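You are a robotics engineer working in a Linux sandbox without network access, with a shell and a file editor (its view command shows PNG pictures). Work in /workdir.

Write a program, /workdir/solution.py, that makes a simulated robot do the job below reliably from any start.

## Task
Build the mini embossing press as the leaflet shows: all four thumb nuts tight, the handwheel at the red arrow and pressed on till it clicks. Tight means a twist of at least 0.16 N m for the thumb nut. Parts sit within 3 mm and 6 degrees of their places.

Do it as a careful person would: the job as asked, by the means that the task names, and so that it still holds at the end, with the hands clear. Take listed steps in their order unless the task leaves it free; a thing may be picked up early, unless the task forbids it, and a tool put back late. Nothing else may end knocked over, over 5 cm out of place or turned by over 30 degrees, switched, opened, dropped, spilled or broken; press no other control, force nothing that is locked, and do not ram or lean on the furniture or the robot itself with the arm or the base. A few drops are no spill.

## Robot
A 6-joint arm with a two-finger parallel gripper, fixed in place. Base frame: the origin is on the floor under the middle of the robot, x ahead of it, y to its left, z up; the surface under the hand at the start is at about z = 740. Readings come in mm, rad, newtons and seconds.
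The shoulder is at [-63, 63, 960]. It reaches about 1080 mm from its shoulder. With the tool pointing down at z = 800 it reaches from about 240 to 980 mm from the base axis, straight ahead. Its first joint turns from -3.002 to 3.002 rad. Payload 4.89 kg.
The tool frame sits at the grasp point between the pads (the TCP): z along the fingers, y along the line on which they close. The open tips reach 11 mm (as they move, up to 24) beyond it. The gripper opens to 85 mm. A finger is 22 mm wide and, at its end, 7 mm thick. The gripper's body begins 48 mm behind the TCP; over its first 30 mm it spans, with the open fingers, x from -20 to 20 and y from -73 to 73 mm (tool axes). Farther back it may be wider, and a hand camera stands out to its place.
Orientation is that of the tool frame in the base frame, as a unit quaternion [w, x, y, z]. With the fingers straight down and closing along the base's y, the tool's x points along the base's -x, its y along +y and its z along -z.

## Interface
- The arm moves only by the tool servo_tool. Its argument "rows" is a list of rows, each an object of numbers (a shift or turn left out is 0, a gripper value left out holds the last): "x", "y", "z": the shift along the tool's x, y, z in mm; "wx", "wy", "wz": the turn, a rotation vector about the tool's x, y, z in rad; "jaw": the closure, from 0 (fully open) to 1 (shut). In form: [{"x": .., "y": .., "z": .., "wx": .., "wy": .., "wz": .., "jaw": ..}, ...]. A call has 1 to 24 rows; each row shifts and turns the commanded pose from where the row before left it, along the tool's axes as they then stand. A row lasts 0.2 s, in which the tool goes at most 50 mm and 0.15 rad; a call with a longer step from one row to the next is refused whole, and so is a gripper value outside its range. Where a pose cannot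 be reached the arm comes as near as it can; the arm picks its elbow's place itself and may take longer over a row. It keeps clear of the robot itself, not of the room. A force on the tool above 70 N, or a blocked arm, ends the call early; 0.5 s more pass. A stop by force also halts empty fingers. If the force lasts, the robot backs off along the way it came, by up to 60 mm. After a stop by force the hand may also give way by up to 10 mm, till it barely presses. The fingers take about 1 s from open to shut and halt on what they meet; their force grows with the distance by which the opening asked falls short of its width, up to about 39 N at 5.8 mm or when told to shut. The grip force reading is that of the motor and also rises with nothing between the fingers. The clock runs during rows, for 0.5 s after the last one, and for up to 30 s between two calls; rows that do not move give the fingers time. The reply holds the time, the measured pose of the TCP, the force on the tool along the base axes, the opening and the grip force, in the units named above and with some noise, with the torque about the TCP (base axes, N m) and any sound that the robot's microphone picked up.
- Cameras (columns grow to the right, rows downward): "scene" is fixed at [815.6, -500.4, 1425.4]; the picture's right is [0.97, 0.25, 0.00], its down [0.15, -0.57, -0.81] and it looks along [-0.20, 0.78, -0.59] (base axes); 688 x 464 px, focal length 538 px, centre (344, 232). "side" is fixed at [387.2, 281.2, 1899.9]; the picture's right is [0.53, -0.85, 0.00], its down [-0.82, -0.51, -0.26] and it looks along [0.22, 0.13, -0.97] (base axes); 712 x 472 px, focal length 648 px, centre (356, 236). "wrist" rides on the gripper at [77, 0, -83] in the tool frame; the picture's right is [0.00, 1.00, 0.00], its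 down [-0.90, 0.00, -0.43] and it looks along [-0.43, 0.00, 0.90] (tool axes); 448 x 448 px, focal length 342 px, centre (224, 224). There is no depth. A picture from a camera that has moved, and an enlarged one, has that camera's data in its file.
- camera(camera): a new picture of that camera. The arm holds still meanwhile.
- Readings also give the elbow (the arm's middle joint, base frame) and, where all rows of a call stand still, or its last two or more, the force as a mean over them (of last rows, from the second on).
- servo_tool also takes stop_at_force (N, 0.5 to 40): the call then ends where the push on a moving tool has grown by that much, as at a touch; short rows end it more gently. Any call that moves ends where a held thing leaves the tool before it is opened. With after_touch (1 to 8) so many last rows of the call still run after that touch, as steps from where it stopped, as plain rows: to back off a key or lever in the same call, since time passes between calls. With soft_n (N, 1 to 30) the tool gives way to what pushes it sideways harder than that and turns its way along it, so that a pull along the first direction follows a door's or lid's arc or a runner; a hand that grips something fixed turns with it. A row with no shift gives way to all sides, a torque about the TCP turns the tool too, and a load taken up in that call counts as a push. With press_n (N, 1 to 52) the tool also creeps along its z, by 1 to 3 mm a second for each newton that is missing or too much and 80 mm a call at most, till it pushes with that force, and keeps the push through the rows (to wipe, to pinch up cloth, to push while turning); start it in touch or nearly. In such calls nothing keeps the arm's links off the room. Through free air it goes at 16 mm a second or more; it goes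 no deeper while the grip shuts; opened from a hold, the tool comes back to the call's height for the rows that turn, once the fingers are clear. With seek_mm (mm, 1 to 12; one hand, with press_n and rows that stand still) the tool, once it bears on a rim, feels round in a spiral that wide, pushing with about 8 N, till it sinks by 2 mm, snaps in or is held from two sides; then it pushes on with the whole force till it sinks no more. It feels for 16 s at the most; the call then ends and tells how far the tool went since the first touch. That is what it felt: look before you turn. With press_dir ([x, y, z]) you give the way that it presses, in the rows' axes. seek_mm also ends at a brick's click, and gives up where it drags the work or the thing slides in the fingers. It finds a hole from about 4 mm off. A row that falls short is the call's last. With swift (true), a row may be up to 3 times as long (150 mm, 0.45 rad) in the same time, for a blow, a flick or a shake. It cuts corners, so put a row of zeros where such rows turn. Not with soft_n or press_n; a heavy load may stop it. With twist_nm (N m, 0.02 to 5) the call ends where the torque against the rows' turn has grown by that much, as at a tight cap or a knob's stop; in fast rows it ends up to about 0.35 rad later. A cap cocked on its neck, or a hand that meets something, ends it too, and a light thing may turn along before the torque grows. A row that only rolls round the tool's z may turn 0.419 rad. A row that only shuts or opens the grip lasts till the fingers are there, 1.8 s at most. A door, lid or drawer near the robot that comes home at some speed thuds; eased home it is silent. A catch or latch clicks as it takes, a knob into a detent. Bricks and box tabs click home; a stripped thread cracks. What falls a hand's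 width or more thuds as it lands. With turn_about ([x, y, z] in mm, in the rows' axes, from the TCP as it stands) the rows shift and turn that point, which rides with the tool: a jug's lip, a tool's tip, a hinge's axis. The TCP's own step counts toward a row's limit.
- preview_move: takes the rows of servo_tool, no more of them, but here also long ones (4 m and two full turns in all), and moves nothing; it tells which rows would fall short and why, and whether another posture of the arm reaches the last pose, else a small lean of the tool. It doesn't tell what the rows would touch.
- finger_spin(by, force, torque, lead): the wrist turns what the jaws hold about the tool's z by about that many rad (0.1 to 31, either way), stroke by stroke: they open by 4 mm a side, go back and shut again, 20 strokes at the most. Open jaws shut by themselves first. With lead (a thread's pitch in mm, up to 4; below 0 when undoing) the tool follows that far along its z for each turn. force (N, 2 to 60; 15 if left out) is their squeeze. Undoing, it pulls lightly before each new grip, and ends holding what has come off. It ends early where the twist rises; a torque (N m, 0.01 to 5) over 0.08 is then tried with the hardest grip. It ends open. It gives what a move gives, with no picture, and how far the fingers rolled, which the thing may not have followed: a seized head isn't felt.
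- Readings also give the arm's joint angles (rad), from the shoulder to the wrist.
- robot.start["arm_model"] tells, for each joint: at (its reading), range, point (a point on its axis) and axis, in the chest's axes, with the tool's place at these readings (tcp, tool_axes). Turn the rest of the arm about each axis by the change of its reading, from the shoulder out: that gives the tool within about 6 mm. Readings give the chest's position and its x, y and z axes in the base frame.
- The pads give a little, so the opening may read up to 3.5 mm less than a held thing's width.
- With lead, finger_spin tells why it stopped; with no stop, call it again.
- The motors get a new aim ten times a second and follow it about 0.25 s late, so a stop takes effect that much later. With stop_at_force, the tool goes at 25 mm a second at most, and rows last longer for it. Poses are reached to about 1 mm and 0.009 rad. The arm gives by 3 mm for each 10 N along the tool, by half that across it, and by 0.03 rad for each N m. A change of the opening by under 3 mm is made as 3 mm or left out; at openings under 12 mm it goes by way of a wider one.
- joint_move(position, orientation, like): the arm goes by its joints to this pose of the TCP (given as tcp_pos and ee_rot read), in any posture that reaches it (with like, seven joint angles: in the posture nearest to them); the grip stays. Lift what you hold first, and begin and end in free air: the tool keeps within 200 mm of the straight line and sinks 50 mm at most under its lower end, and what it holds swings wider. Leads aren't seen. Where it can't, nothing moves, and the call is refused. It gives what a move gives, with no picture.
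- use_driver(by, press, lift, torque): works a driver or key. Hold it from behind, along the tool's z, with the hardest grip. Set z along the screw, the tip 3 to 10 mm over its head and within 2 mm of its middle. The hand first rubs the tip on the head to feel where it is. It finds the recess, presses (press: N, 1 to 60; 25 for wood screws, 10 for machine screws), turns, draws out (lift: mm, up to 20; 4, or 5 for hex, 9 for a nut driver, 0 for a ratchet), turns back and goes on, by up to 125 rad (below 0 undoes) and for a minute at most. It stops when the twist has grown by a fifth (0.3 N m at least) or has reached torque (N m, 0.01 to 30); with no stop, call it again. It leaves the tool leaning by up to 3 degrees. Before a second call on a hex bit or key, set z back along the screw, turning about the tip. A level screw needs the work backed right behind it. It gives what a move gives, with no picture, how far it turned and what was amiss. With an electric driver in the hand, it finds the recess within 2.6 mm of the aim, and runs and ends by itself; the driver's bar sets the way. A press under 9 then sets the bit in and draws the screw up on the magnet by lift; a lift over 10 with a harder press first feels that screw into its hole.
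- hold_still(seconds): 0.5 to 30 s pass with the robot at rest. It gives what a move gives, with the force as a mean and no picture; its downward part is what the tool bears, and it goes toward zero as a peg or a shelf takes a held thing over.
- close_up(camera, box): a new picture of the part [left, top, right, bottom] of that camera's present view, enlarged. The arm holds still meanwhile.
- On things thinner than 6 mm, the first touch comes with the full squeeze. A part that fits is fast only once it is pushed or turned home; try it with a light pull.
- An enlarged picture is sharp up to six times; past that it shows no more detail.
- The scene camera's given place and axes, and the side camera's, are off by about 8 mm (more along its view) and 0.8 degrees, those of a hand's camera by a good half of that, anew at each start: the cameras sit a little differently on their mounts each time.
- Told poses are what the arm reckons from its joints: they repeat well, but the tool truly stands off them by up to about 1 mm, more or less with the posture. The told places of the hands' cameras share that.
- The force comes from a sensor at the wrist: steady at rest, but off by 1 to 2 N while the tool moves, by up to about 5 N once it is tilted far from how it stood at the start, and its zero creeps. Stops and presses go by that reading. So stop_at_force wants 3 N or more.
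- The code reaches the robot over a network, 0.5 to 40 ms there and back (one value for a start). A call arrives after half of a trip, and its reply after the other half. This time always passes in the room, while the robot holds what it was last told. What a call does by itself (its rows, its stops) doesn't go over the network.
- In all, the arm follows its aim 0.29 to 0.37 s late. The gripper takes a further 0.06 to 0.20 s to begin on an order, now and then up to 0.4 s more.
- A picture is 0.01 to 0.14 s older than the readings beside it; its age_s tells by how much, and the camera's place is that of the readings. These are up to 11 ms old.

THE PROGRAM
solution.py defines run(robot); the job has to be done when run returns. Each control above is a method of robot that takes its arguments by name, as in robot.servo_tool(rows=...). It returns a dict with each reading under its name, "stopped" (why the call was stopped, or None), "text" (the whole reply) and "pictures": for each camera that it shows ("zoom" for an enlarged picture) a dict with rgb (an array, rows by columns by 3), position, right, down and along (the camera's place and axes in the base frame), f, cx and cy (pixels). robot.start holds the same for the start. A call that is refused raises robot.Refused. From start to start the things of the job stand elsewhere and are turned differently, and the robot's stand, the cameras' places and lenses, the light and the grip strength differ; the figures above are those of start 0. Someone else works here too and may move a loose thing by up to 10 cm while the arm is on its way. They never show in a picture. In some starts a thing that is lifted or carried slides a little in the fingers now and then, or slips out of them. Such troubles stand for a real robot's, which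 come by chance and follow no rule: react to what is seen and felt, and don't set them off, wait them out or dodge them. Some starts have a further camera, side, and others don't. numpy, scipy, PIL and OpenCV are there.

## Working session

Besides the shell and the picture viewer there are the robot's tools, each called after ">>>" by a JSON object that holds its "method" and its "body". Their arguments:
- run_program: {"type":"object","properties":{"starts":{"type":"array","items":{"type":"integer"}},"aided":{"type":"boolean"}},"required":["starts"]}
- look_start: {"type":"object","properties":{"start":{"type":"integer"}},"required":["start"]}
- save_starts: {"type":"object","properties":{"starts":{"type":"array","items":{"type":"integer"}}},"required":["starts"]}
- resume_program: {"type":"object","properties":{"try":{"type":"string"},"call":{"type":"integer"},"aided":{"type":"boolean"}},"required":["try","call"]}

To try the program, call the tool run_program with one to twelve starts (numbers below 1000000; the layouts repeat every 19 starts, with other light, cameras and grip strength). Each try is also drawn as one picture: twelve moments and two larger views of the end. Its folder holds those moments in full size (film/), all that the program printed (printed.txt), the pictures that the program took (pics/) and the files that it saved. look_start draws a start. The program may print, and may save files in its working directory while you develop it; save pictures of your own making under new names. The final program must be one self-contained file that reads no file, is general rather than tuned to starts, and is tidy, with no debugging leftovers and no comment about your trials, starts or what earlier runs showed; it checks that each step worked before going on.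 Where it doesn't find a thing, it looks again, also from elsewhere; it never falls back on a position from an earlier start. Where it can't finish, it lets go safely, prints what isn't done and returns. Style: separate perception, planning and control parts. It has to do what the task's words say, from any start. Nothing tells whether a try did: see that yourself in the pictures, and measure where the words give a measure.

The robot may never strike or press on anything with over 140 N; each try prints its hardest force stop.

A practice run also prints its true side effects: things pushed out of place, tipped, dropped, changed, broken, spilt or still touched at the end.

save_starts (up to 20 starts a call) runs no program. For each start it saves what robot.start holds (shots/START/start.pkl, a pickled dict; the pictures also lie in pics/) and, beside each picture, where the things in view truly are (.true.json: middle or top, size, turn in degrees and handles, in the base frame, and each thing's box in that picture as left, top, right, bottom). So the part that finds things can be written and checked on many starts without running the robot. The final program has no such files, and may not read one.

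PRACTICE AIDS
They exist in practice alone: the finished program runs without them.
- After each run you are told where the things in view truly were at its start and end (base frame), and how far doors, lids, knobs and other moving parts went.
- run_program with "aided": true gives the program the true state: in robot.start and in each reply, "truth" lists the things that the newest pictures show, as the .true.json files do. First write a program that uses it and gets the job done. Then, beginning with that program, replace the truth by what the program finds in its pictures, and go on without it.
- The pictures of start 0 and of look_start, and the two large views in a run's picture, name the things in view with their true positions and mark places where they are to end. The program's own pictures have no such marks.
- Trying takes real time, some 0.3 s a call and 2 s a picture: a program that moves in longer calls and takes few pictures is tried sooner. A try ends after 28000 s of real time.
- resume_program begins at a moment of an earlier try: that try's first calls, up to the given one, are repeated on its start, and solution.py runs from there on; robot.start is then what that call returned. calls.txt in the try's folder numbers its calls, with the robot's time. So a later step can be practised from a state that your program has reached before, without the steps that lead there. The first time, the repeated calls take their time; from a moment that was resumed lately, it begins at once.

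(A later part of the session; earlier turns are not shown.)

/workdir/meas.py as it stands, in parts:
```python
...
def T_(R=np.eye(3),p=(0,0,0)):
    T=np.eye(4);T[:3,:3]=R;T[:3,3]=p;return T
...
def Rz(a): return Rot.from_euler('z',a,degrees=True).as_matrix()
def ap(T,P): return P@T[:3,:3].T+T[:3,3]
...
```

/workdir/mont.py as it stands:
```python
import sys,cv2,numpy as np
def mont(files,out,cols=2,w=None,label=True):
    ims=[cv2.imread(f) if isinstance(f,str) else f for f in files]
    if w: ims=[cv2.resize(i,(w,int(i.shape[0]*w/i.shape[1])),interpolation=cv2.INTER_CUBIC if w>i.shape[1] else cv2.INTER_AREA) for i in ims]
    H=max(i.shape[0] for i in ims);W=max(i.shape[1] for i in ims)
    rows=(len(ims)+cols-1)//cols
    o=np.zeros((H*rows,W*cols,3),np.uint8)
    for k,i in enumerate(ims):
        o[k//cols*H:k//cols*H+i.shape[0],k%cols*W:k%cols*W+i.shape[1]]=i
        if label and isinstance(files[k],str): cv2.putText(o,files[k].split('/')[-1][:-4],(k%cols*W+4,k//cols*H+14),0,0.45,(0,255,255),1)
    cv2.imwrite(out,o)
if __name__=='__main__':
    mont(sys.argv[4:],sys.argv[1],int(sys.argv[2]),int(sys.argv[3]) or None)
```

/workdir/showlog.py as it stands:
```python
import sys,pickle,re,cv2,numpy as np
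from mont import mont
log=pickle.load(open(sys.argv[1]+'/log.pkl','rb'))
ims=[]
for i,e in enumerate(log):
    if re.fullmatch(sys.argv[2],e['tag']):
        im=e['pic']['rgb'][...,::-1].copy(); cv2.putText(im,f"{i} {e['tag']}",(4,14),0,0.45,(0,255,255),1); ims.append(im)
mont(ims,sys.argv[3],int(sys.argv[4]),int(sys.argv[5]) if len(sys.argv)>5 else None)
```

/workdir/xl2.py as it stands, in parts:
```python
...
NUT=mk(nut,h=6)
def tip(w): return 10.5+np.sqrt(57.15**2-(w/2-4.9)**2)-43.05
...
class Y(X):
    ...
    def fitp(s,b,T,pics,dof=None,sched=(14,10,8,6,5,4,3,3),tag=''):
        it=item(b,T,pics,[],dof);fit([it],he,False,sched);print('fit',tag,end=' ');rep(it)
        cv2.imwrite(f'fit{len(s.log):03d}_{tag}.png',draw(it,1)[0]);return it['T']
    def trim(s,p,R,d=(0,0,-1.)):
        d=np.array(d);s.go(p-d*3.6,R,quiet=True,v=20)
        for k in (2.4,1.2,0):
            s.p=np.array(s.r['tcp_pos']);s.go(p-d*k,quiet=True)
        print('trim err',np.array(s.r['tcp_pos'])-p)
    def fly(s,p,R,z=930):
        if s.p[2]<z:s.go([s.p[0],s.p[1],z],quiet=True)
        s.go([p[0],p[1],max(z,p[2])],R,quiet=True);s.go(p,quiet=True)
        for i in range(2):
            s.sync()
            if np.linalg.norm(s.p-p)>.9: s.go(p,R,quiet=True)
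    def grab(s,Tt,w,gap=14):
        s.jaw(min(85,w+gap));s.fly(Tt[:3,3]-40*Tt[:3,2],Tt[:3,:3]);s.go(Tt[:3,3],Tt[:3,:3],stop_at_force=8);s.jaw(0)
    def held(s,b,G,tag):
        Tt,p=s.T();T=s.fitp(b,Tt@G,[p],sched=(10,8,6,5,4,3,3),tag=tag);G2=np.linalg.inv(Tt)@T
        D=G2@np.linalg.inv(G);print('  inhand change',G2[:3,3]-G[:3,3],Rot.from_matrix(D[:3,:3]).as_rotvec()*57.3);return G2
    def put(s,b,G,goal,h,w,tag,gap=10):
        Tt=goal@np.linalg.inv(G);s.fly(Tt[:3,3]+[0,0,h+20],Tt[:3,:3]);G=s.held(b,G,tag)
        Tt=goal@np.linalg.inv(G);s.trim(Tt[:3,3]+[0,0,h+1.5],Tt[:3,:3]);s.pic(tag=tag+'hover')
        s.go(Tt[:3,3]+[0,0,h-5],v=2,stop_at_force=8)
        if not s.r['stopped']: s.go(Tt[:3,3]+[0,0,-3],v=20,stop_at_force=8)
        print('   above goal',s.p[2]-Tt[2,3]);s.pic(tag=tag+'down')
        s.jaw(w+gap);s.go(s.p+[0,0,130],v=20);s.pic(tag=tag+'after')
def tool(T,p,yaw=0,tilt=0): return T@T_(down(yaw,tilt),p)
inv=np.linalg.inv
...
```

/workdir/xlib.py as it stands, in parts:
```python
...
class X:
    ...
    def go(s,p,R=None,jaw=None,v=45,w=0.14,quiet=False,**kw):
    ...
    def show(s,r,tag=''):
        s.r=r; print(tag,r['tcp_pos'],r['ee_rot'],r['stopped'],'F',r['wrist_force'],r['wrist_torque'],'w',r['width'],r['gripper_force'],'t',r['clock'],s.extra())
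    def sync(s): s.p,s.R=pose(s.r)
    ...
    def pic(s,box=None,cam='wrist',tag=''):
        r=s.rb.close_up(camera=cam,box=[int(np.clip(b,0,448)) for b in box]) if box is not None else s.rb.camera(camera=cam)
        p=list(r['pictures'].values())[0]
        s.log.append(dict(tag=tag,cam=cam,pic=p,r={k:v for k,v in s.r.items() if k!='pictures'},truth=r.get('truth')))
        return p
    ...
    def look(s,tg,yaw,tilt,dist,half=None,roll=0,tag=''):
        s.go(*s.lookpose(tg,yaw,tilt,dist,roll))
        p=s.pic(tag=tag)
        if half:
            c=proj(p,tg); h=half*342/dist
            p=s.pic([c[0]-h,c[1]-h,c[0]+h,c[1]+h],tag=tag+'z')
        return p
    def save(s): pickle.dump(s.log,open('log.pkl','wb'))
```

>>> {"method": "resume_program", "body": {"try": "010_start0", "call": 334}}

```text
start 0: the program ran to its end; ended at 511 s after 112 calls; force stops 0; side effects: ep nut2 is still touched; picture: runs/011_start0/film.png
truly, at the start (base frame, mm): press base middle [682.0, 397.0, 801.0], turned 69.0 degrees; foot bearing middle [486.0, 443.0, 765.0], turned -64.0 degrees; foot bearing middle [570.0, 516.0, 765.0], turned -45.0 degrees; double bearing middle [325.0, 420.0, 749.0], turned -135.0 degrees; double bearing middle [528.0, 559.0, 765.0], turned -45.0 degrees; bearing cap middle [463.0, 535.0, 757.0], turned -135.0 degrees; bearing cap middle [598.0, 632.0, 753.0], turned -65.0 degrees; long drive roller middle [753.0, 36.0, 763.0], turned 49.0 degrees; short idle roller middle [779.0, 89.0, 763.0], turned 49.0 degrees; feed table middle [833.0, 290.0, 779.0], turned -170.0 degrees; feed table middle [1047.0, 320.0, 771.0], turned -102.0 degrees; handle plate middle [798.0, 170.0, 776.0], turned -41.0 degrees; thumb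 nut middle [353.0, 528.0, 755.0], turned -153.0 degrees; thumb nut middle [373.0, 571.0, 755.0], turned -135.0 degrees; thumb nut middle [419.0, 617.0, 755.0], turned -135.0 degrees; thumb nut middle [482.0, 673.0, 755.0], turned 48.0 degrees
truly, at the end (base frame, mm): press base middle [633.0, 334.0, 801.0], turned -37.0 degrees; foot bearing middle [580.0, 374.0, 773.0], turned -37.0 degrees; foot bearing middle [685.0, 294.0, 773.0], turned -37.0 degrees; double bearing middle [580.0, 373.0, 807.0], turned -37.0 degrees; double bearing middle [685.0, 294.0, 807.0], turned -37.0 degrees; bearing cap middle [685.0, 294.0, 833.0], turned 143.0 degrees; bearing cap middle [568.0, 680.0, 749.0], turned -29.0 degrees; long drive roller middle [645.0, 325.0, 789.0], turned -127.0 degrees; short idle roller middle [632.0, 334.0, 823.0], turned -127.0 degrees; feed table middle [660.0, 370.0, 787.0], turned 143.0 degrees; feed table middle [1047.0, 320.0, 771.0], turned -102.0 degrees; handle plate middle [796.0, 168.0, 776.0], turned -41.0 degrees; thumb nut middle [353.0, 528.0, 755.0], turned -152.0 degrees; thumb nut middle [373.0, 571.0, 755.0], turned -135.0 degrees; thumb nut middle [711.0, 311.0, 869.0], turned 135.0 degrees; thumb nut middle [482.0, 673.0, 755.0], turned 48.0 degrees
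plate {} [644.19 336.97 881.6 ] [-46.04   0.9   -0.39] rms [0.5]
  inhand change [ 0.53 -0.9  -0.55] [0.7  0.78 1.13]
trim err [-0.37 -0.18 -0.11]
go [645.57 337.48 900.01] err [ 0.43 -0.18  0.39] [-0.14  0.26 -0.36] None F [0.0, 0.0, 0.6] [0.02, 0.04, 0.01] w 0.0 t 475.3 []
go [645.57 337.48 883.01] err [-0.57 -0.28 -0.31] [-0.04 -0.11 -0.  ] None F [0.0, -0.3, 0.2] [0.04, 0.0, 0.01] w 0.0 t 476.7 []
   above goal -3.3055351490231715
jaw [645.0, 337.2, 882.7] [0.008, 0.377, 0.926, 0.001] None F [0.1, -0.3, 0.0] [0.04, 0.01, 0.01] w 24.8 0.0 t 478.0 ['mean force: [-0.06, -0.28, 0.04]']
go [ 645.   337.2 1012.7] err [0.2 0.1 0.1] [0. 0. 0.] None F [0.0, -0.1, -0.2] [0.02, 0.03, -0.02] w 24.8 t 480.1 []
go [686.59 334.   921.32] err [0.91 0.5  0.38] [0.01 0.03 0.33] None F [1.0, -2.4, 0.9] [0.3, 0.24, 0.15] w 24.8 t 481.8 []
go [434.66 619.76 843.31] err [-1.06 -0.26 -0.51] [-0.22 -0.13  0.1 ] None F [0.0, 0.0, 0.3] [0.01, 0.0, 0.01] w 24.8 t 484.3 []
go [421.76 632.66 843.31] err [-0.36 -1.26 -0.21] [-0.01 -0.16  0.18] None F [0.0, -0.2, -0.2] [0.03, 0.02, 0.0] w 24.8 t 486.9 []
fit nut {} [418.6  617.05 757.  ] [-134.88    0.     -0.  ] rms [0.51, 0.42]
jaw [421.1, 631.4, 843.2] [0.001, -0.644, 0.765, -0.001] None F [0.0, -0.1, 0.2] [0.02, 0.01, -0.01] w 40.8 0.1 t 488.3 ['mean force: [-0.13, -0.14, 0.1]']
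go [418.6  617.05 776.95] err [-0.4   0.35  0.65] [-0.11 -0.04 -0.35] None F [0.3, 0.1, 0.4] [-0.01, 0.05, 0.02] w 40.8 t 496.4 []
jaw [418.1, 617.4, 777.3] [0.001, -0.381, 0.925, 0.002] None F [0.7, 0.1, 0.2] [-0.03, 0.09, 0.01] w 26.8 38.2 t 497.9 ['mean force: [0.41, -0.08, 0.11]']
go [418.2 617.4 837.6] err [-0.3 -0.2 -0.7] [0.21 0.09 0.  ] None F [1.1, 0.3, -0.4] [-0.06, 0.19, -0.02] w 26.8 t 499.0 []
 [418.0, 617.3, 837.0] [0.001, -0.381, 0.925, 0.002] None F [1.0, 0.1, -0.4] [-0.02, 0.17, -0.01] w 26.8 38.7 t 500.0 ['mean force: [0.95, 0.27, -0.54]']
fit nut {} [712.02 309.62 889.74] [134.3    0.91   0.08] rms [0.27]
  inhand change [-0.67  0.46  0.92] [ 0.06 -0.82  0.66]
trim err [-0.29  0.6  -0.15]
tip contact z 889.9492256651054
go [711.09 309.5  877.95] err [ 0.01  0.8  12.75] [-0.15 -0.06  0.04] stopped in row 5: the force on the tool changed by as much as was asked; the commanded pose now lies on the row's line, as far along as the tool got F [1.0, 0.1, 0.8] [0.0, 0.12, 0.04] w 26.8 t 511.4 ["stopped in row 5: the force on the tool changed by as much as was asked; the commanded pose now lies on the row's line, as far along as the tool got"]
```

```bash
cd /workdir; cat > pr.sh <<'E'
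sed -E "s/stopped in row ([0-9]+): the force[^F]*F/STOP\1 F/; s/\[\"stopped.*//" runs/$1*/printed.txt | cut -c1-${2:-190}
E
sh pr.sh 011 | grep -v '^go.*None' ; python3 showlog.py runs/011_start0 'cap(held|down|after)|plate.*|post.*|nut.*' v/a.png 5 380; tail -1 runs/011_start0/calls.txt
```

```text
 [692.3, 289.0, 994.5] [0.003, 0.379, 0.926, 0.009] None F [-0.1, 0.4, -0.2] [-0.08, 0.02, -0.01] w 85.2 0.0 t 383.6 ['mean force: [-0.08, 0.5, -0.11]']
fit cap {} [599.46 632.89 751.72] [-65.27  -3.15  -5.71] rms [0.4, 0.35]
fit cap {} [598.78 632.57 752.09] [-65.29  -3.4   -2.42] rms [0.45, 0.55]
jaw [599.5, 642.0, 859.3] [-0.002, -0.642, 0.767, 0.0] None F [0.5, -0.4, 0.0] [0.05, 0.1, 0.0] w 85.2 0.1 t 389.7 ['mean force: [0.45, -0.25, -0.17]']
jaw [598.6, 633.1, 765.6] [0.0, 0.538, 0.843, -0.004] None F [0.0, 0.2, 0.3] [-0.05, 0.04, 0.02] w 0.0 27.3 t 401.9 ['mean force: [-0.5, -0.39, 1.36]']
 [598.7, 632.9, 825.5] [0.001, 0.538, 0.843, -0.002] None F [-0.1, -0.3, 0.6] [0.03, 0.02, 0.01] w 0.0 27.5 t 404.0 ['mean force: [-0.04, -0.28, 0.44]']
go [540. 570. 755.] err [-0.2  0.1 16.5] [0. 0. 0.] STOP7 F [0.4, 0.5, 1.0] [-0.02, 0.03, 0.03] w 0.0 t 410.8 
jaw [539.5, 570.0, 771.2] [0.001, 0.538, 0.843, -0.002] None F [0.4, 0.2, 0.6] [-0.03, 0.08, 0.05] w 84.8 0.1 t 412.9 ['mean force: [0.13, 0.18, 0.78]']
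fit cap /workdir/meas.py:119: RuntimeWarning: invalid value encountered in scalar divide
  print({k:round(float(v),2) for k,v in it['par'].items()},it['T'][:3,3],Rot.from_matrix(it['T'][:3,:3]).as_euler('ZYX',degrees=True),'rms',[round(float(np.sqrt((w*o*o).sum()/w.sum())),2) fo
{} [540. 570. 757.] [-65.   0.   0.] rms [nan, nan]
jaw [541.9, 578.6, 862.6] [-0.001, -0.642, 0.767, 0.001] None F [0.0, 0.1, 0.3] [-0.01, 0.0, -0.01] w 84.8 0.1 t 420.2 ['mean force: [0.08, -0.01, 0.18]']
jaw [540.9, 570.3, 771.5] [0.0, 0.537, 0.843, 0.001] None F [0.0, -1.3, 11.4] [-0.07, 0.05, 0.02] w 0.0 29.0 t 432.0 ['mean force: [0.1, -0.46, 8.62]']
go [540.1 569.6 825.5] err [-0.2  0.2 -1. ] [ 0.13 -0.22 -0.  ] stopped in row 2: the held thing left the tool; the commanded pose is now the measured one F [0.0, -0.1, 0.2] [0.03, 0.03, -0.
fit cap {} [599.42 382.99 888.37] [-45.33   0.25  -0.66] rms [0.21]
  inhand change [-1.64 -0.49  1.79] [0.68 0.27 0.21]
trim err [ 0.39 -0.44  0.48]
go [597.81 385.34 839.82] err [ 0.39 -0.04 15.18] [-0.04 -0.11 -0.  ] STOP2 F [0.4, 0.9, 1.5] [-0.1, 0.01, 0.01] w 0.0 t 443.9 
   above goal 12.175417027092067
jaw [599.7, 387.1, 854.8] [0.006, 0.383, 0.924, 0.009] None F [7.0, 7.4, -0.5] [-0.06, 0.15, 0.0] w 84.0 0.0 t 446.9 ['mean force: [1.1, 2.11, 0.68]']
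fit plate {} [798.67 169.67 758.  ] [-40.57  -0.     0.  ] rms [0.5, 0.47]
jaw [785.7, 158.3, 938.8] [0.0, -0.384, 0.923, -0.001] None F [-0.2, 0.3, 0.2] [-0.03, 0.01, 0.0] w 28.4 0.0 t 455.7 ['mean force: [-0.16, 0.28, 0.17]']
go [798.67 169.67 802.54] err [ 0.33  0.53 15.56] [-0.21  0.08 -0.03] STOP1 F [0.0, 0.3, 1.2] [-0.07, 0.02, 0.0] w 28.4 t 462.6 
jaw [799.0, 170.2, 818.6] [0.001, 0.347, 0.938, -0.001] None F [0.3, 0.6, 1.5] [-0.03, 0.04, 0.0] w 0.0 29.0 t 464.3 ['mean force: [0.01, 0.3, 1.48]']
go [799.  170.2 878.1] err [-0.4 -0.2 -2.4] [ 0.07 -0.15  0.  ] stopped in row 2: the held thing left the tool; the commanded pose is now the measured one F [-0.4, 0.4, 0.0] [-0.04, -0.02, -
 [798.6, 169.9, 875.8] [0.001, 0.347, 0.938, -0.001] None F [-0.2, 0.4, -0.3] [-0.04, -0.02, -0.02] w 0.0 31.3 t 466.3 ['mean force: [-0.24, 0.29, -0.33]']
fit plate {} [644.19 336.97 881.6 ] [-46.04   0.9   -0.39] rms [0.5]
  inhand change [ 0.53 -0.9  -0.55] [0.7  0.78 1.13]
trim err [-0.37 -0.18 -0.11]
   above goal -3.3055351490231715
jaw [645.0, 337.2, 882.7] [0.008, 0.377, 0.926, 0.001] None F [0.1, -0.3, 0.0] [0.04, 0.01, 0.01] w 24.8 0.0 t 478.0 ['mean force: [-0.06, -0.28, 0.04]']
fit nut {} [418.6  617.05 757.  ] [-134.88    0.     -0.  ] rms [0.51, 0.42]
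jaw [421.1, 631.4, 843.2] [0.001, -0.644, 0.765, -0.001] None F [0.0, -0.1, 0.2] [0.02, 0.01, -0.01] w 40.8 0.1 t 488.3 ['mean force: [-0.13, -0.14, 0.1]']
jaw [418.1, 617.4, 777.3] [0.001, -0.381, 0.925, 0.002] None F [0.7, 0.1, 0.2] [-0.03, 0.09, 0.01] w 26.8 38.2 t 497.9 ['mean force: [0.41, -0.08, 0.11]']
 [418.0, 617.3, 837.0] [0.001, -0.381, 0.925, 0.002] None F [1.0, 0.1, -0.4] [-0.02, 0.17, -0.01] w 26.8 38.7 t 500.0 ['mean force: [0.95, 0.27, -0.54]']
fit nut {} [712.02 309.62 889.74] [134.3    0.91   0.08] rms [0.27]
  inhand change [-0.67  0.46  0.92] [ 0.06 -0.82  0.66]
trim err [-0.29  0.6  -0.15]
tip contact z 889.9492256651054
go [711.09 309.5  877.95] err [ 0.01  0.8  12.75] [-0.15 -0.06  0.04] STOP5 F [1.0, 0.1, 0.8] [0.0, 0.12, 0.04] w 26.8 t 511.4 
446 511.4 s close_up
```

View /workdir/v/a.png

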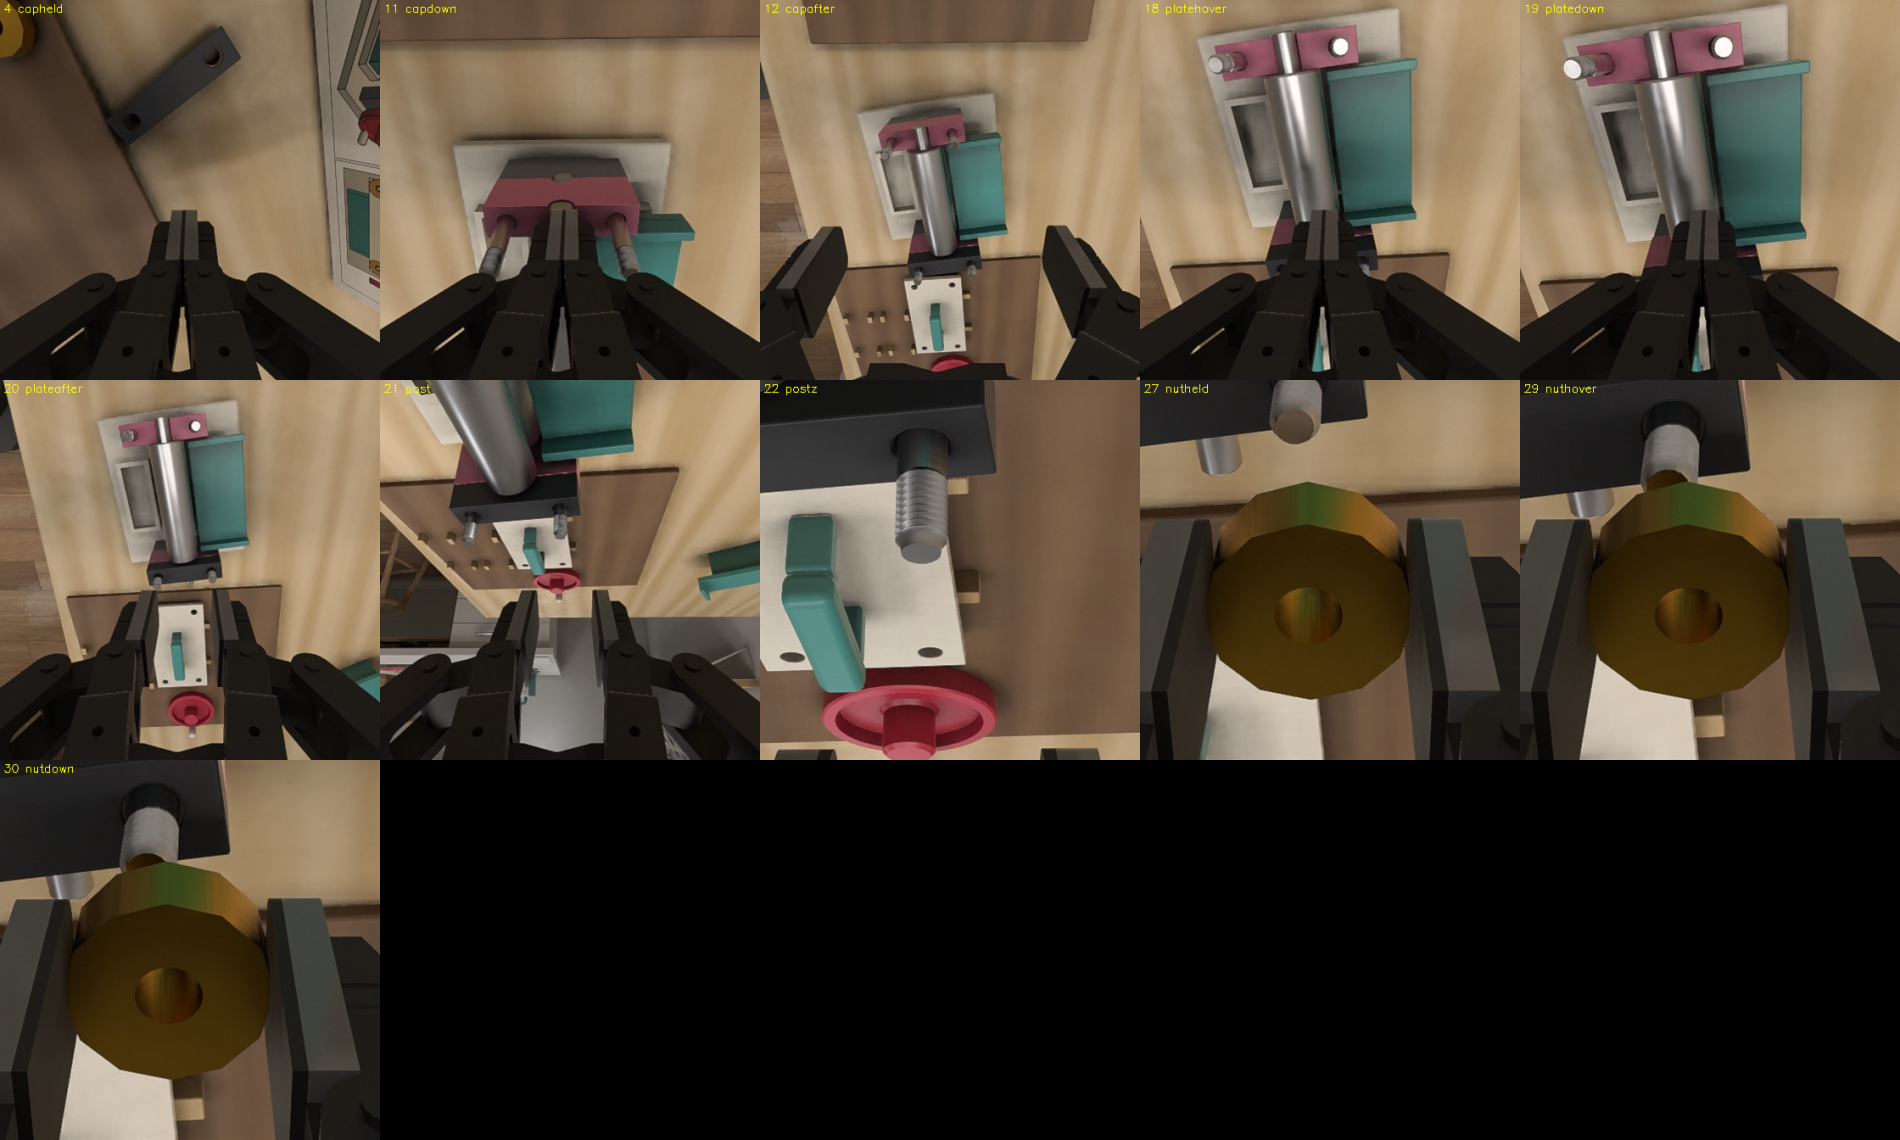

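```bash
cd /workdir; ls runs/011_start0 runs/011_start0/film; cat runs/011_start0/calls.txt | sed -n 335,350p; sh pr.sh 011 | sed -n 1,12p; python3 -c "
from mont import mont
import glob
mont(sorted(glob.glob('runs/011_start0/fit*.png')),'v/a.png',4,450)"
```

```text
runs/011_start0:
calls.txt
film
film.png
fit004_cap.png
fit009_cap.png
fit010_cap.png
fit017_plate.png
fit018_plate.png
fit027_nut.png
fit029_nut.png
log.pkl
pics
printed.txt
solution.py

runs/011_start0/film:
00_263s.png
01_277s.png
02_293s.png
03_326s.png
04_344s.png
05_363s.png
06_383s.png
07_403s.png
08_426s.png
09_473s.png
10_498s.png
11_511s.png
335 383.6 s hold_still
336 386.1 s servo_tool
337 386.1 s camera
338 386.2 s close_up
339 388.7 s servo_tool
340 388.7 s camera
341 388.7 s close_up
342 389.7 s servo_tool
343 390.8 s servo_tool
344 395.3 s servo_tool
345 396.6 s servo_tool
346 397.5 s servo_tool
347 399.8 s servo_tool
348 401.9 s servo_tool
349 403.0 s servo_tool
350 404.0 s hold_still
 [692.3, 289.0, 994.5] [0.003, 0.379, 0.926, 0.009] None F [-0.1, 0.4, -0.2] [-0.08, 0.02, -0.01] w 85.2 0.0 t 383.6 ['mean force: [-0.08, 0.5, -0.11]']
go [607.48 634.08 858.13] err [-1.08  0.72  1.07] [-0.02  0.23  0.21] None F [0.3, 0.3, -0.1] [-0.01, 0.03, -0.01] w 85.2 t 386.1 []
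go [600.08 641.48 858.13] err [-0.48  0.72  1.07] [-0.15  0.18 -0.14] None F [0.5, -0.3, -0.2] [0.04, 0.1, 0.0] w 85.2 t 388.7 []
fit cap {} [599.46 632.89 751.72] [-65.27  -3.15  -5.71] rms [0.4, 0.35]
fit cap {} [598.78 632.57 752.09] [-65.29  -3.4   -2.42] rms [0.45, 0.55]
jaw [599.5, 642.0, 859.3] [-0.002, -0.642, 0.767, 0.0] None F [0.5, -0.4, 0.0] [0.05, 0.1, 0.0] w 85.2 0.1 t 389.7 ['mean force: [0.45, -0.25, -0.17]']
go [598.5  632.5  766.04] err [-0.6  -0.3  -0.94] [-0.22 -0.13 -0.09] None F [0.1, 0.1, 0.7] [-0.02, 0.03, 0.01] w 85.2 t 399.8 []
jaw [598.6, 633.1, 765.6] [0.0, 0.538, 0.843, -0.004] None F [0.0, 0.2, 0.3] [-0.05, 0.04, 0.02] w 0.0 27.3 t 401.9 ['mean force: [-0.5, -0.39, 1.36]']
go [597.9 632.2 825.1] err [0.8 0.7 0.1] [-0.03  0.16 -0.  ] None F [0.1, -0.5, 0.9] [0.04, 0.04, 0.0] w 0.0 t 403.0 []
 [598.7, 632.9, 825.5] [0.001, 0.538, 0.843, -0.002] None F [-0.1, -0.3, 0.6] [0.03, 0.02, 0.01] w 0.0 27.5 t 404.0 ['mean force: [-0.04, -0.28, 0.44]']
go [597.9 632.2 772.1] err [0.4 0.7 0.6] [-0.03  0.16 -0.  ] None F [-0.2, 0.2, 0.8] [-0.03, -0.01, 0.02] w 0.0 t 406.8 []
go [560. 590. 790.] err [ 0.  -0.2  0. ] [0. 0. 0.] None F [0.0, -0.3, -0.2] [0.05, 0.04, 0.0] w 0.0 t 407.9 []
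```

View /workdir/v/a.png

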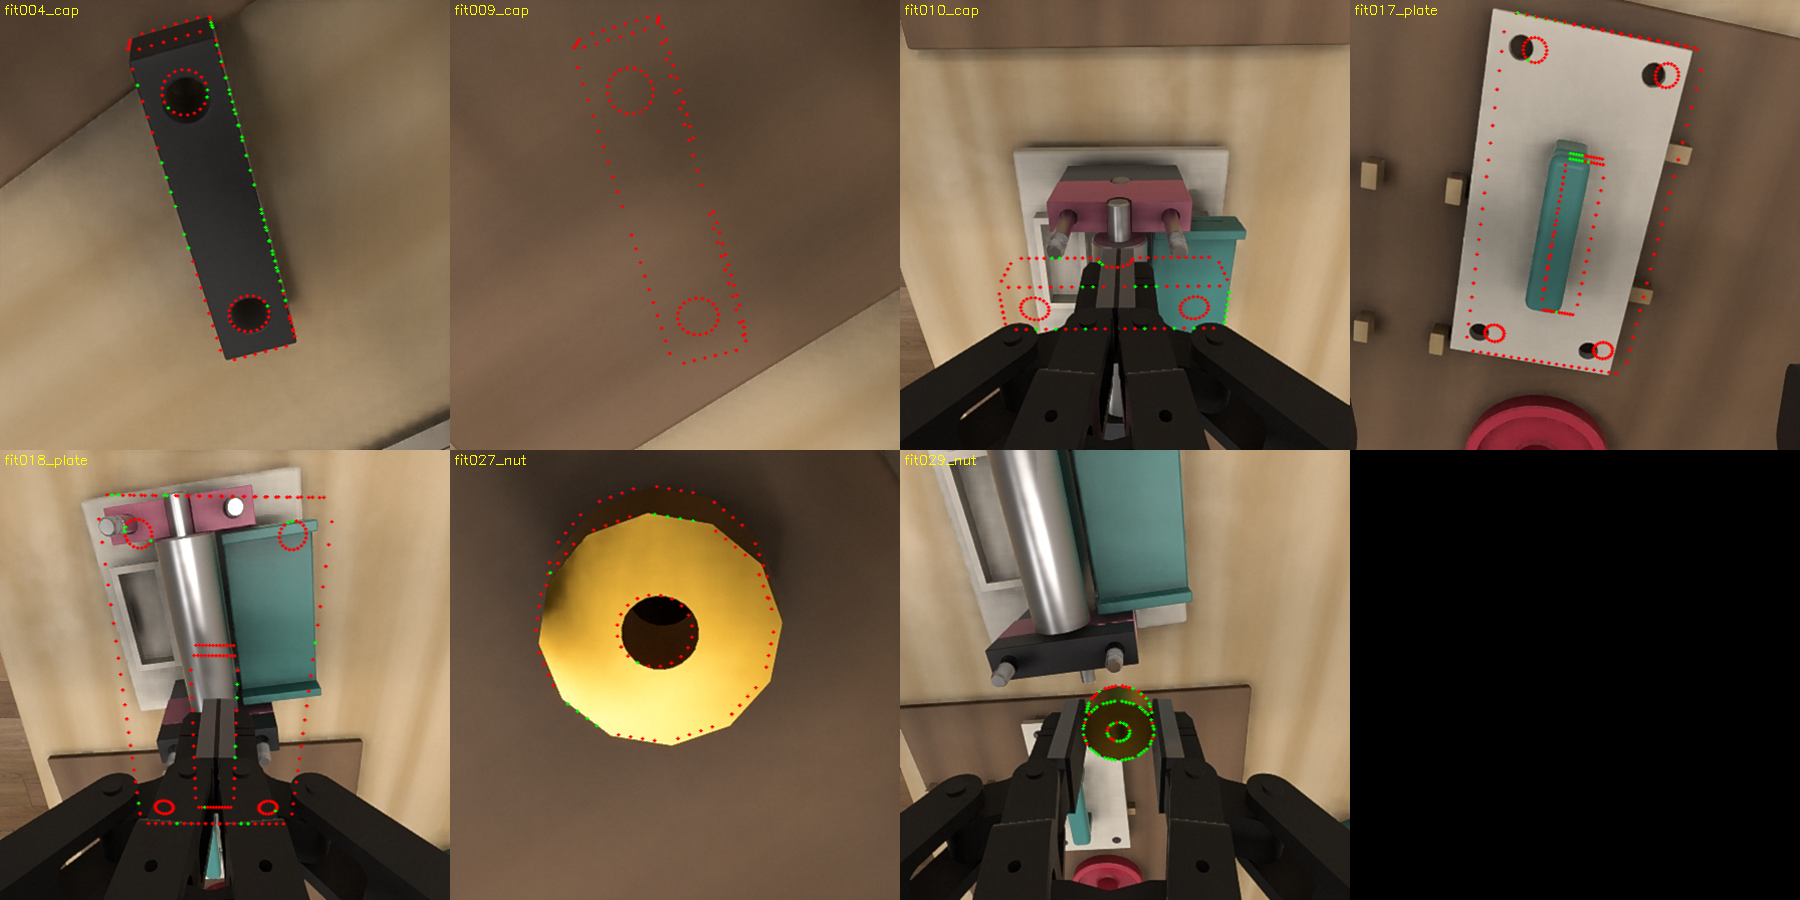

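```bash
cd /workdir; cat > solution.py <<'E'
import sys; sys.path.insert(0,'/workdir')
from xl2 import *
def tr(robot,name,near):
    ts=[t for c in ('side','scene','wrist') for t in robot.camera(camera=c)['truth'] if name in t['name']]
    t=min(ts,key=lambda t:np.linalg.norm(np.array(t['centre'][:2])-near[:2]));print('truth',t['name'],t['centre'],t['yaw'],t['tilt']);return t
def run(robot):
    x=Y(robot); x.show(robot.hold_still(seconds=.5)); x.sync(); x.pic(tag='capheld')
    B=np.load('/workdir/B.npy')
    x.go(x.p+[0,0,100])
    t=tr(robot,'cap',np.array([580,650]))
    T=T_(Rz(t['yaw']),t['centre'])
    Tt=tool(T,(0,0,-5+tip(76)),0);x.grab(Tt,76);x.go(x.p+[0,0,60]);x.show(robot.hold_still(seconds=.5))
    if x.r['width']<70: x.save();return
    x.put(CAP,inv(Tt)@T,B@T_(p=(-66,0,93)),37,76,'cap')
    t=tr(robot,'plate',np.array([798,170]))
    T=T_(Rz(t['yaw']),t['centre'][:2]+[758])
    T=x.fitp(PLATE,T,[x.look(T[:3,3],a,0,280,100) for a in (-30,45)],[1,1,0,0,0,1],tag='plate')
    Tt=tool(T,(0,0,20+tip(15)),0);x.grab(Tt,15);x.go(x.p+[0,0,60]);x.show(robot.hold_still(seconds=.5))
    x.put(PLATE,inv(Tt)@T,B@T_(p=(0,0,102)),19,15,'plate')
    x.look(ap(B,np.array([[66,27,110]]))[0],-45,-40,170,30,tag='post')
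    t=tr(robot,'nut',np.array([419,617]))
    T=T_(Rz(t['yaw']),t['centre'][:2]+[757])
    T=x.fitp(NUT,T,[x.look(T[:3,3],a,0,180,45) for a in (10,80)],[1,1,0,0,0,1],tag='nut')
    Tt=tool(T,(0,0,-4+tip(27)),180);x.grab(Tt,27);x.go(x.p+[0,0,60]);x.show(robot.hold_still(seconds=.5))
    G=inv(Tt)@T
    goal=B@T_(Rz(180),(66,27,121+9));Tt=goal@inv(G);x.fly(Tt[:3,3]+[0,0,20],Tt[:3,:3]);x.pic([160,200,290,330],tag='nutheld');x.held(NUT,G,'nut')
    x.trim(Tt[:3,3]+[0,0,2],Tt[:3,:3]);x.pic([160,200,290,330],tag='nuthover');print('tip contact z',Tt[2,3])
    x.go(x.p-[0,0,14],v=1.2,stop_at_force=5);x.pic([160,200,290,330],tag='nutdown')
    x.save()
E
```

```text
(no output)
```

>>> {"method": "resume_program", "body": {"try": "011_start0", "call": 347, "aided": true}}

```text
start 0: the program ran to its end; ended at 491 s after 95 calls; force stops 0; side effects: ep nut2 is still touched; picture: runs/012_start0/film.png
truly, at the start (base frame, mm): press base middle [682.0, 397.0, 801.0], turned 69.0 degrees; foot bearing middle [486.0, 443.0, 765.0], turned -64.0 degrees; foot bearing middle [570.0, 516.0, 765.0], turned -45.0 degrees; double bearing middle [325.0, 420.0, 749.0], turned -135.0 degrees; double bearing middle [528.0, 559.0, 765.0], turned -45.0 degrees; bearing cap middle [463.0, 535.0, 757.0], turned -135.0 degrees; bearing cap middle [598.0, 632.0, 753.0], turned -65.0 degrees; long drive roller middle [753.0, 36.0, 763.0], turned 49.0 degrees; short idle roller middle [779.0, 89.0, 763.0], turned 49.0 degrees; feed table middle [833.0, 290.0, 779.0], turned -170.0 degrees; feed table middle [1047.0, 320.0, 771.0], turned -102.0 degrees; handle plate middle [798.0, 170.0, 776.0], turned -41.0 degrees; thumb nut middle [353.0, 528.0, 755.0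], turned -153.0 degrees; thumb nut middle [373.0, 571.0, 755.0], turned -135.0 degrees; thumb nut middle [419.0, 617.0, 755.0], turned -135.0 degrees; thumb nut middle [482.0, 673.0, 755.0], turned 48.0 degrees
truly, at the end (base frame, mm): press base middle [645.0, 336.0, 801.0], turned -45.0 degrees; foot bearing middle [599.0, 384.0, 773.0], turned -45.0 degrees; foot bearing middle [692.0, 290.0, 773.0], turned -45.0 degrees; double bearing middle [598.0, 383.0, 807.0], turned -45.0 degrees; double bearing middle [692.0, 290.0, 807.0], turned -45.0 degrees; bearing cap middle [692.0, 290.0, 847.0], turned 135.0 degrees; bearing cap middle [598.0, 383.0, 833.0], turned -45.0 degrees; long drive roller middle [657.0, 326.0, 789.0], turned -135.0 degrees; feed table middle [677.0, 369.0, 787.0], turned 135.0 degrees; feed table middle [1047.0, 320.0, 771.0], turned -102.0 degrees; handle plate middle [646.0, 337.0, 871.0], turned -45.0 degrees; thumb nut middle [353.0, 528.0, 755.0], turned -152.0 degrees; thumb nut middle [373.0, 571.0, 755.0], turned -135.0 degrees; thumb nut middle [711.0, 310.0, 869.0], turned 135.0 degrees; thumb nut middle [482.0, 673.0, 755.0], turned 48.0 degrees; handwheel middle [913.0, 79.0, 765.0], turned -41.0 degrees
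pped in row 1: the force on the tool changed by as much as was asked; the commanded pose now lies on the row's line, as far along as the tool got F [-0.5, 0.4, 1.9] [-0.13, -0.11, 0.02] w 16.0 t 457.9 ["stopped in row 1: the force on the tool changed by as much as was asked; the commanded pose now lies on the row's line, as far along as the tool got"]
   above goal 10.98222304408182
jaw [644.6, 336.5, 895.5] [-0.005, 0.385, 0.923, 0.003] None F [0.2, 0.1, 0.4] [-0.01, 0.07, 0.02] w 24.8 0.1 t 459.4 ['mean force: [-0.32, 0.64, 1.25]']
go [ 644.6  337.  1026.6] err [ 1.3 -1.9 -0.6] [0.58 0.5  0.  ] None F [0.2, 0.2, 0.3] [-0.04, 0.03, -0.01] w 24.8 t 461.5 []
go [686.59 334.   921.32] err [ 1.01 -0.7  -0.52] [ 0.61  0.8  -0.07] None F [0.9, -1.9, 0.6] [0.21, 0.19, 0.15] w 24.8 t 463.2 []
truth thumb nut [419.0, 617.0, 755.0] -135.0 0
go [434.66 619.76 843.31] err [ 0.24 -0.46  3.69] [ 0.32  0.26 -0.13] None F [0.5, 0.0, 0.2] [0.01, 0.1, 0.02] w 24.8 t 465.9 []
go [421.76 632.66 843.31] err [ 0.34  0.74 -0.11] [0.18 0.15 0.02] None F [0.3, -0.4, 0.0] [0.05, 0.04, 0.01] w 24.8 t 468.4 []
fit nut {} [419.39 617.17 757.  ] [-134.97    0.     -0.  ] rms [0.63, 0.39]
jaw [422.0, 633.2, 843.5] [0.0, -0.643, 0.766, 0.002] None F [0.0, -0.1, 0.1] [0.02, 0.0, 0.0] w 40.8 0.0 t 469.6 ['mean force: [0.04, -0.15, 0.1]']
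go [419.39 617.17 776.95] err [ 0.21 -0.17 -0.55] [-0.3   0.12 -0.37] None F [0.1, 0.3, 0.4] [-0.04, 0.04, 0.02] w 40.8 t 476.9 []
jaw [419.4, 617.2, 776.7] [-0.002, -0.38, 0.925, -0.002] None F [0.4, -0.1, 0.5] [0.02, 0.07, 0.03] w 26.8 38.6 t 478.3 ['mean force: [0.34, -0.04, 0.45]']
go [419.6 617.  836.4] err [-0.7 -0.2  0.8] [ 0.09 -0.21  0.  ] None F [0.1, 0.5, -0.2] [-0.08, 0.04, -0.01] w 26.8 t 479.4 []
 [418.6, 616.8, 837.2] [0.0, -0.38, 0.925, -0.002] None F [0.0, 0.4, -0.3] [-0.05, 0.03, -0.01] w 26.8 38.5 t 480.4 ['mean force: [0.06, 0.5, -0.45]']
fit nut {} [711.67 309.72 890.29] [135.22   1.58  -0.28] rms [0.24]
  inhand change [-0.12  0.71  0.17] [-0.12 -1.41 -0.09]
trim err [ 0.21 -0.4  -0.05]
tip contact z 889.9492256651054
go [711.09 309.5  877.95] err [ 0.41 -0.1  12.65] [ 0.42 -0.18 -0.21] stopped in row 6: the force on the tool changed by as much as was asked; the commanded pose now lies on the row's line, as far along as the tool got F [0.1, 0.1, 1.3] [0.0, 0.0, -0.01] w 26.8 t 491.1 ["stopped in row 6: the force on the tool changed by as much as was asked; the commanded pose now lies on the row's line, as far along as the tool got"]
```

```bash
cd /workdir; sh pr.sh 012 | grep -v '^go.*None' ; python3 showlog.py runs/012_start0 'cap(held|down|after)|plate.*|post.*|nut.*' v/a.png 5 380; tail -1 runs/012_start0/calls.txt
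```

```text
 [597.9, 632.3, 765.4] [0.002, 0.538, 0.843, -0.002] None F [0.3, 0.0, 0.6] [0.0, 0.05, 0.0] w 85.2 0.1 t 400.8 ['mean force: [0.27, 0.0, 0.7]']
truth bearing cap [568.0, 680.0, 749.0] -29.0 0
jaw [598.8, 632.5, 865.7] [0.0, 0.538, 0.843, -0.002] None F [0.1, -0.3, -0.2] [0.07, 0.04, 0.0] w 85.2 0.1 t 403.1 ['mean force: [0.07, -0.19, -0.23]']
jaw [568.2, 679.3, 761.9] [0.0, 0.249, 0.969, -0.004] None F [-0.6, -2.0, 9.0] [-0.44, 0.28, 0.03] w 76.0 38.2 t 411.5 ['mean force: [-1.18, -2.2, 8.48]']
 [567.9, 680.3, 817.4] [0.001, 0.249, 0.969, 0.001] None F [0.2, -0.1, -0.2] [0.02, 0.07, 0.0] w 76.0 38.5 t 413.6 ['mean force: [0.22, 0.04, -0.22]']
fit cap {} [600.29 383.81 886.51] [-44.98   0.04   0.99] rms [0.29]
  inhand change [-1.    0.57  3.65] [-0.96 -0.06 -0.4 ]
trim err [0.29 0.26 0.5 ]
go [597.81 384.34 842.7 ] err [ 0.59 -0.04 27.3 ] [ 0.04  0.1  -0.11] STOP1 F [0.5, -0.1, 0.9] [-0.04, 0.01, 0.02] w 76.0 t 425.2 
   above goal 24.299177754797938
jaw [598.4, 384.3, 870.0] [-0.004, 0.385, 0.923, -0.01] None F [-0.2, 0.1, -0.1] [-0.02, 0.0, 0.01] w 85.2 0.0 t 426.3 ['mean force: [-0.02, 0.09, 0.13]']
truth handle plate [794.0, 165.0, 776.0] -41.0 0
fit plate {} [794.49 165.27 758.  ] [-41.45  -0.     0.  ] rms [0.42, 0.42]
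jaw [779.3, 151.4, 938.2] [0.001, -0.381, 0.925, 0.002] None F [0.2, 0.1, -0.1] [-0.02, 0.06, -0.01] w 28.8 0.0 t 437.0 ['mean force: [0.23, 0.08, 0.06]']
jaw [794.8, 165.7, 802.1] [0.0, 0.355, 0.935, 0.001] None F [0.1, 0.1, 0.4] [-0.03, 0.06, 0.02] w 16.0 38.8 t 445.4 ['mean force: [0.08, 0.08, 0.57]']
 [795.0, 165.6, 861.7] [0.0, 0.355, 0.935, 0.001] None F [0.3, -0.3, -1.6] [0.05, 0.05, 0.0] w 16.0 38.6 t 447.5 ['mean force: [0.25, -0.2, -1.42]']
fit plate {} [646.11 337.17 882.28] [-44.88  -0.44  -0.27] rms [0.35]
  inhand change [-0.19  0.53 -0.92] [ 0.11 -0.46  0.02]
trim err [-0.14 -0.51 -0.22]
go [645.04 336.61 882.62] err [-0.44  0.39 13.98] [-0.36  0.03 -0.  ] STOP1 F [-0.5, 0.4, 1.9] [-0.13, -0.11, 0.02] w 16.0 t 457.9 
   above goal 10.98222304408182
jaw [644.6, 336.5, 895.5] [-0.005, 0.385, 0.923, 0.003] None F [0.2, 0.1, 0.4] [-0.01, 0.07, 0.02] w 24.8 0.1 t 459.4 ['mean force: [-0.32, 0.64, 1.25]']
truth thumb nut [419.0, 617.0, 755.0] -135.0 0
fit nut {} [419.39 617.17 757.  ] [-134.97    0.     -0.  ] rms [0.63, 0.39]
jaw [422.0, 633.2, 843.5] [0.0, -0.643, 0.766, 0.002] None F [0.0, -0.1, 0.1] [0.02, 0.0, 0.0] w 40.8 0.0 t 469.6 ['mean force: [0.04, -0.15, 0.1]']
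jaw [419.4, 617.2, 776.7] [-0.002, -0.38, 0.925, -0.002] None F [0.4, -0.1, 0.5] [0.02, 0.07, 0.03] w 26.8 38.6 t 478.3 ['mean force: [0.34, -0.04, 0.45]']
 [418.6, 616.8, 837.2] [0.0, -0.38, 0.925, -0.002] None F [0.0, 0.4, -0.3] [-0.05, 0.03, -0.01] w 26.8 38.5 t 480.4 ['mean force: [0.06, 0.5, -0.45]']
fit nut {} [711.67 309.72 890.29] [135.22   1.58  -0.28] rms [0.24]
  inhand change [-0.12  0.71  0.17] [-0.12 -1.41 -0.09]
trim err [ 0.21 -0.4  -0.05]
tip contact z 889.9492256651054
go [711.09 309.5  877.95] err [ 0.41 -0.1  12.65] [ 0.42 -0.18 -0.21] STOP6 F [0.1, 0.1, 1.3] [0.0, 0.0, -0.01] w 26.8 t 491.1 
442 491.1 s close_up
```

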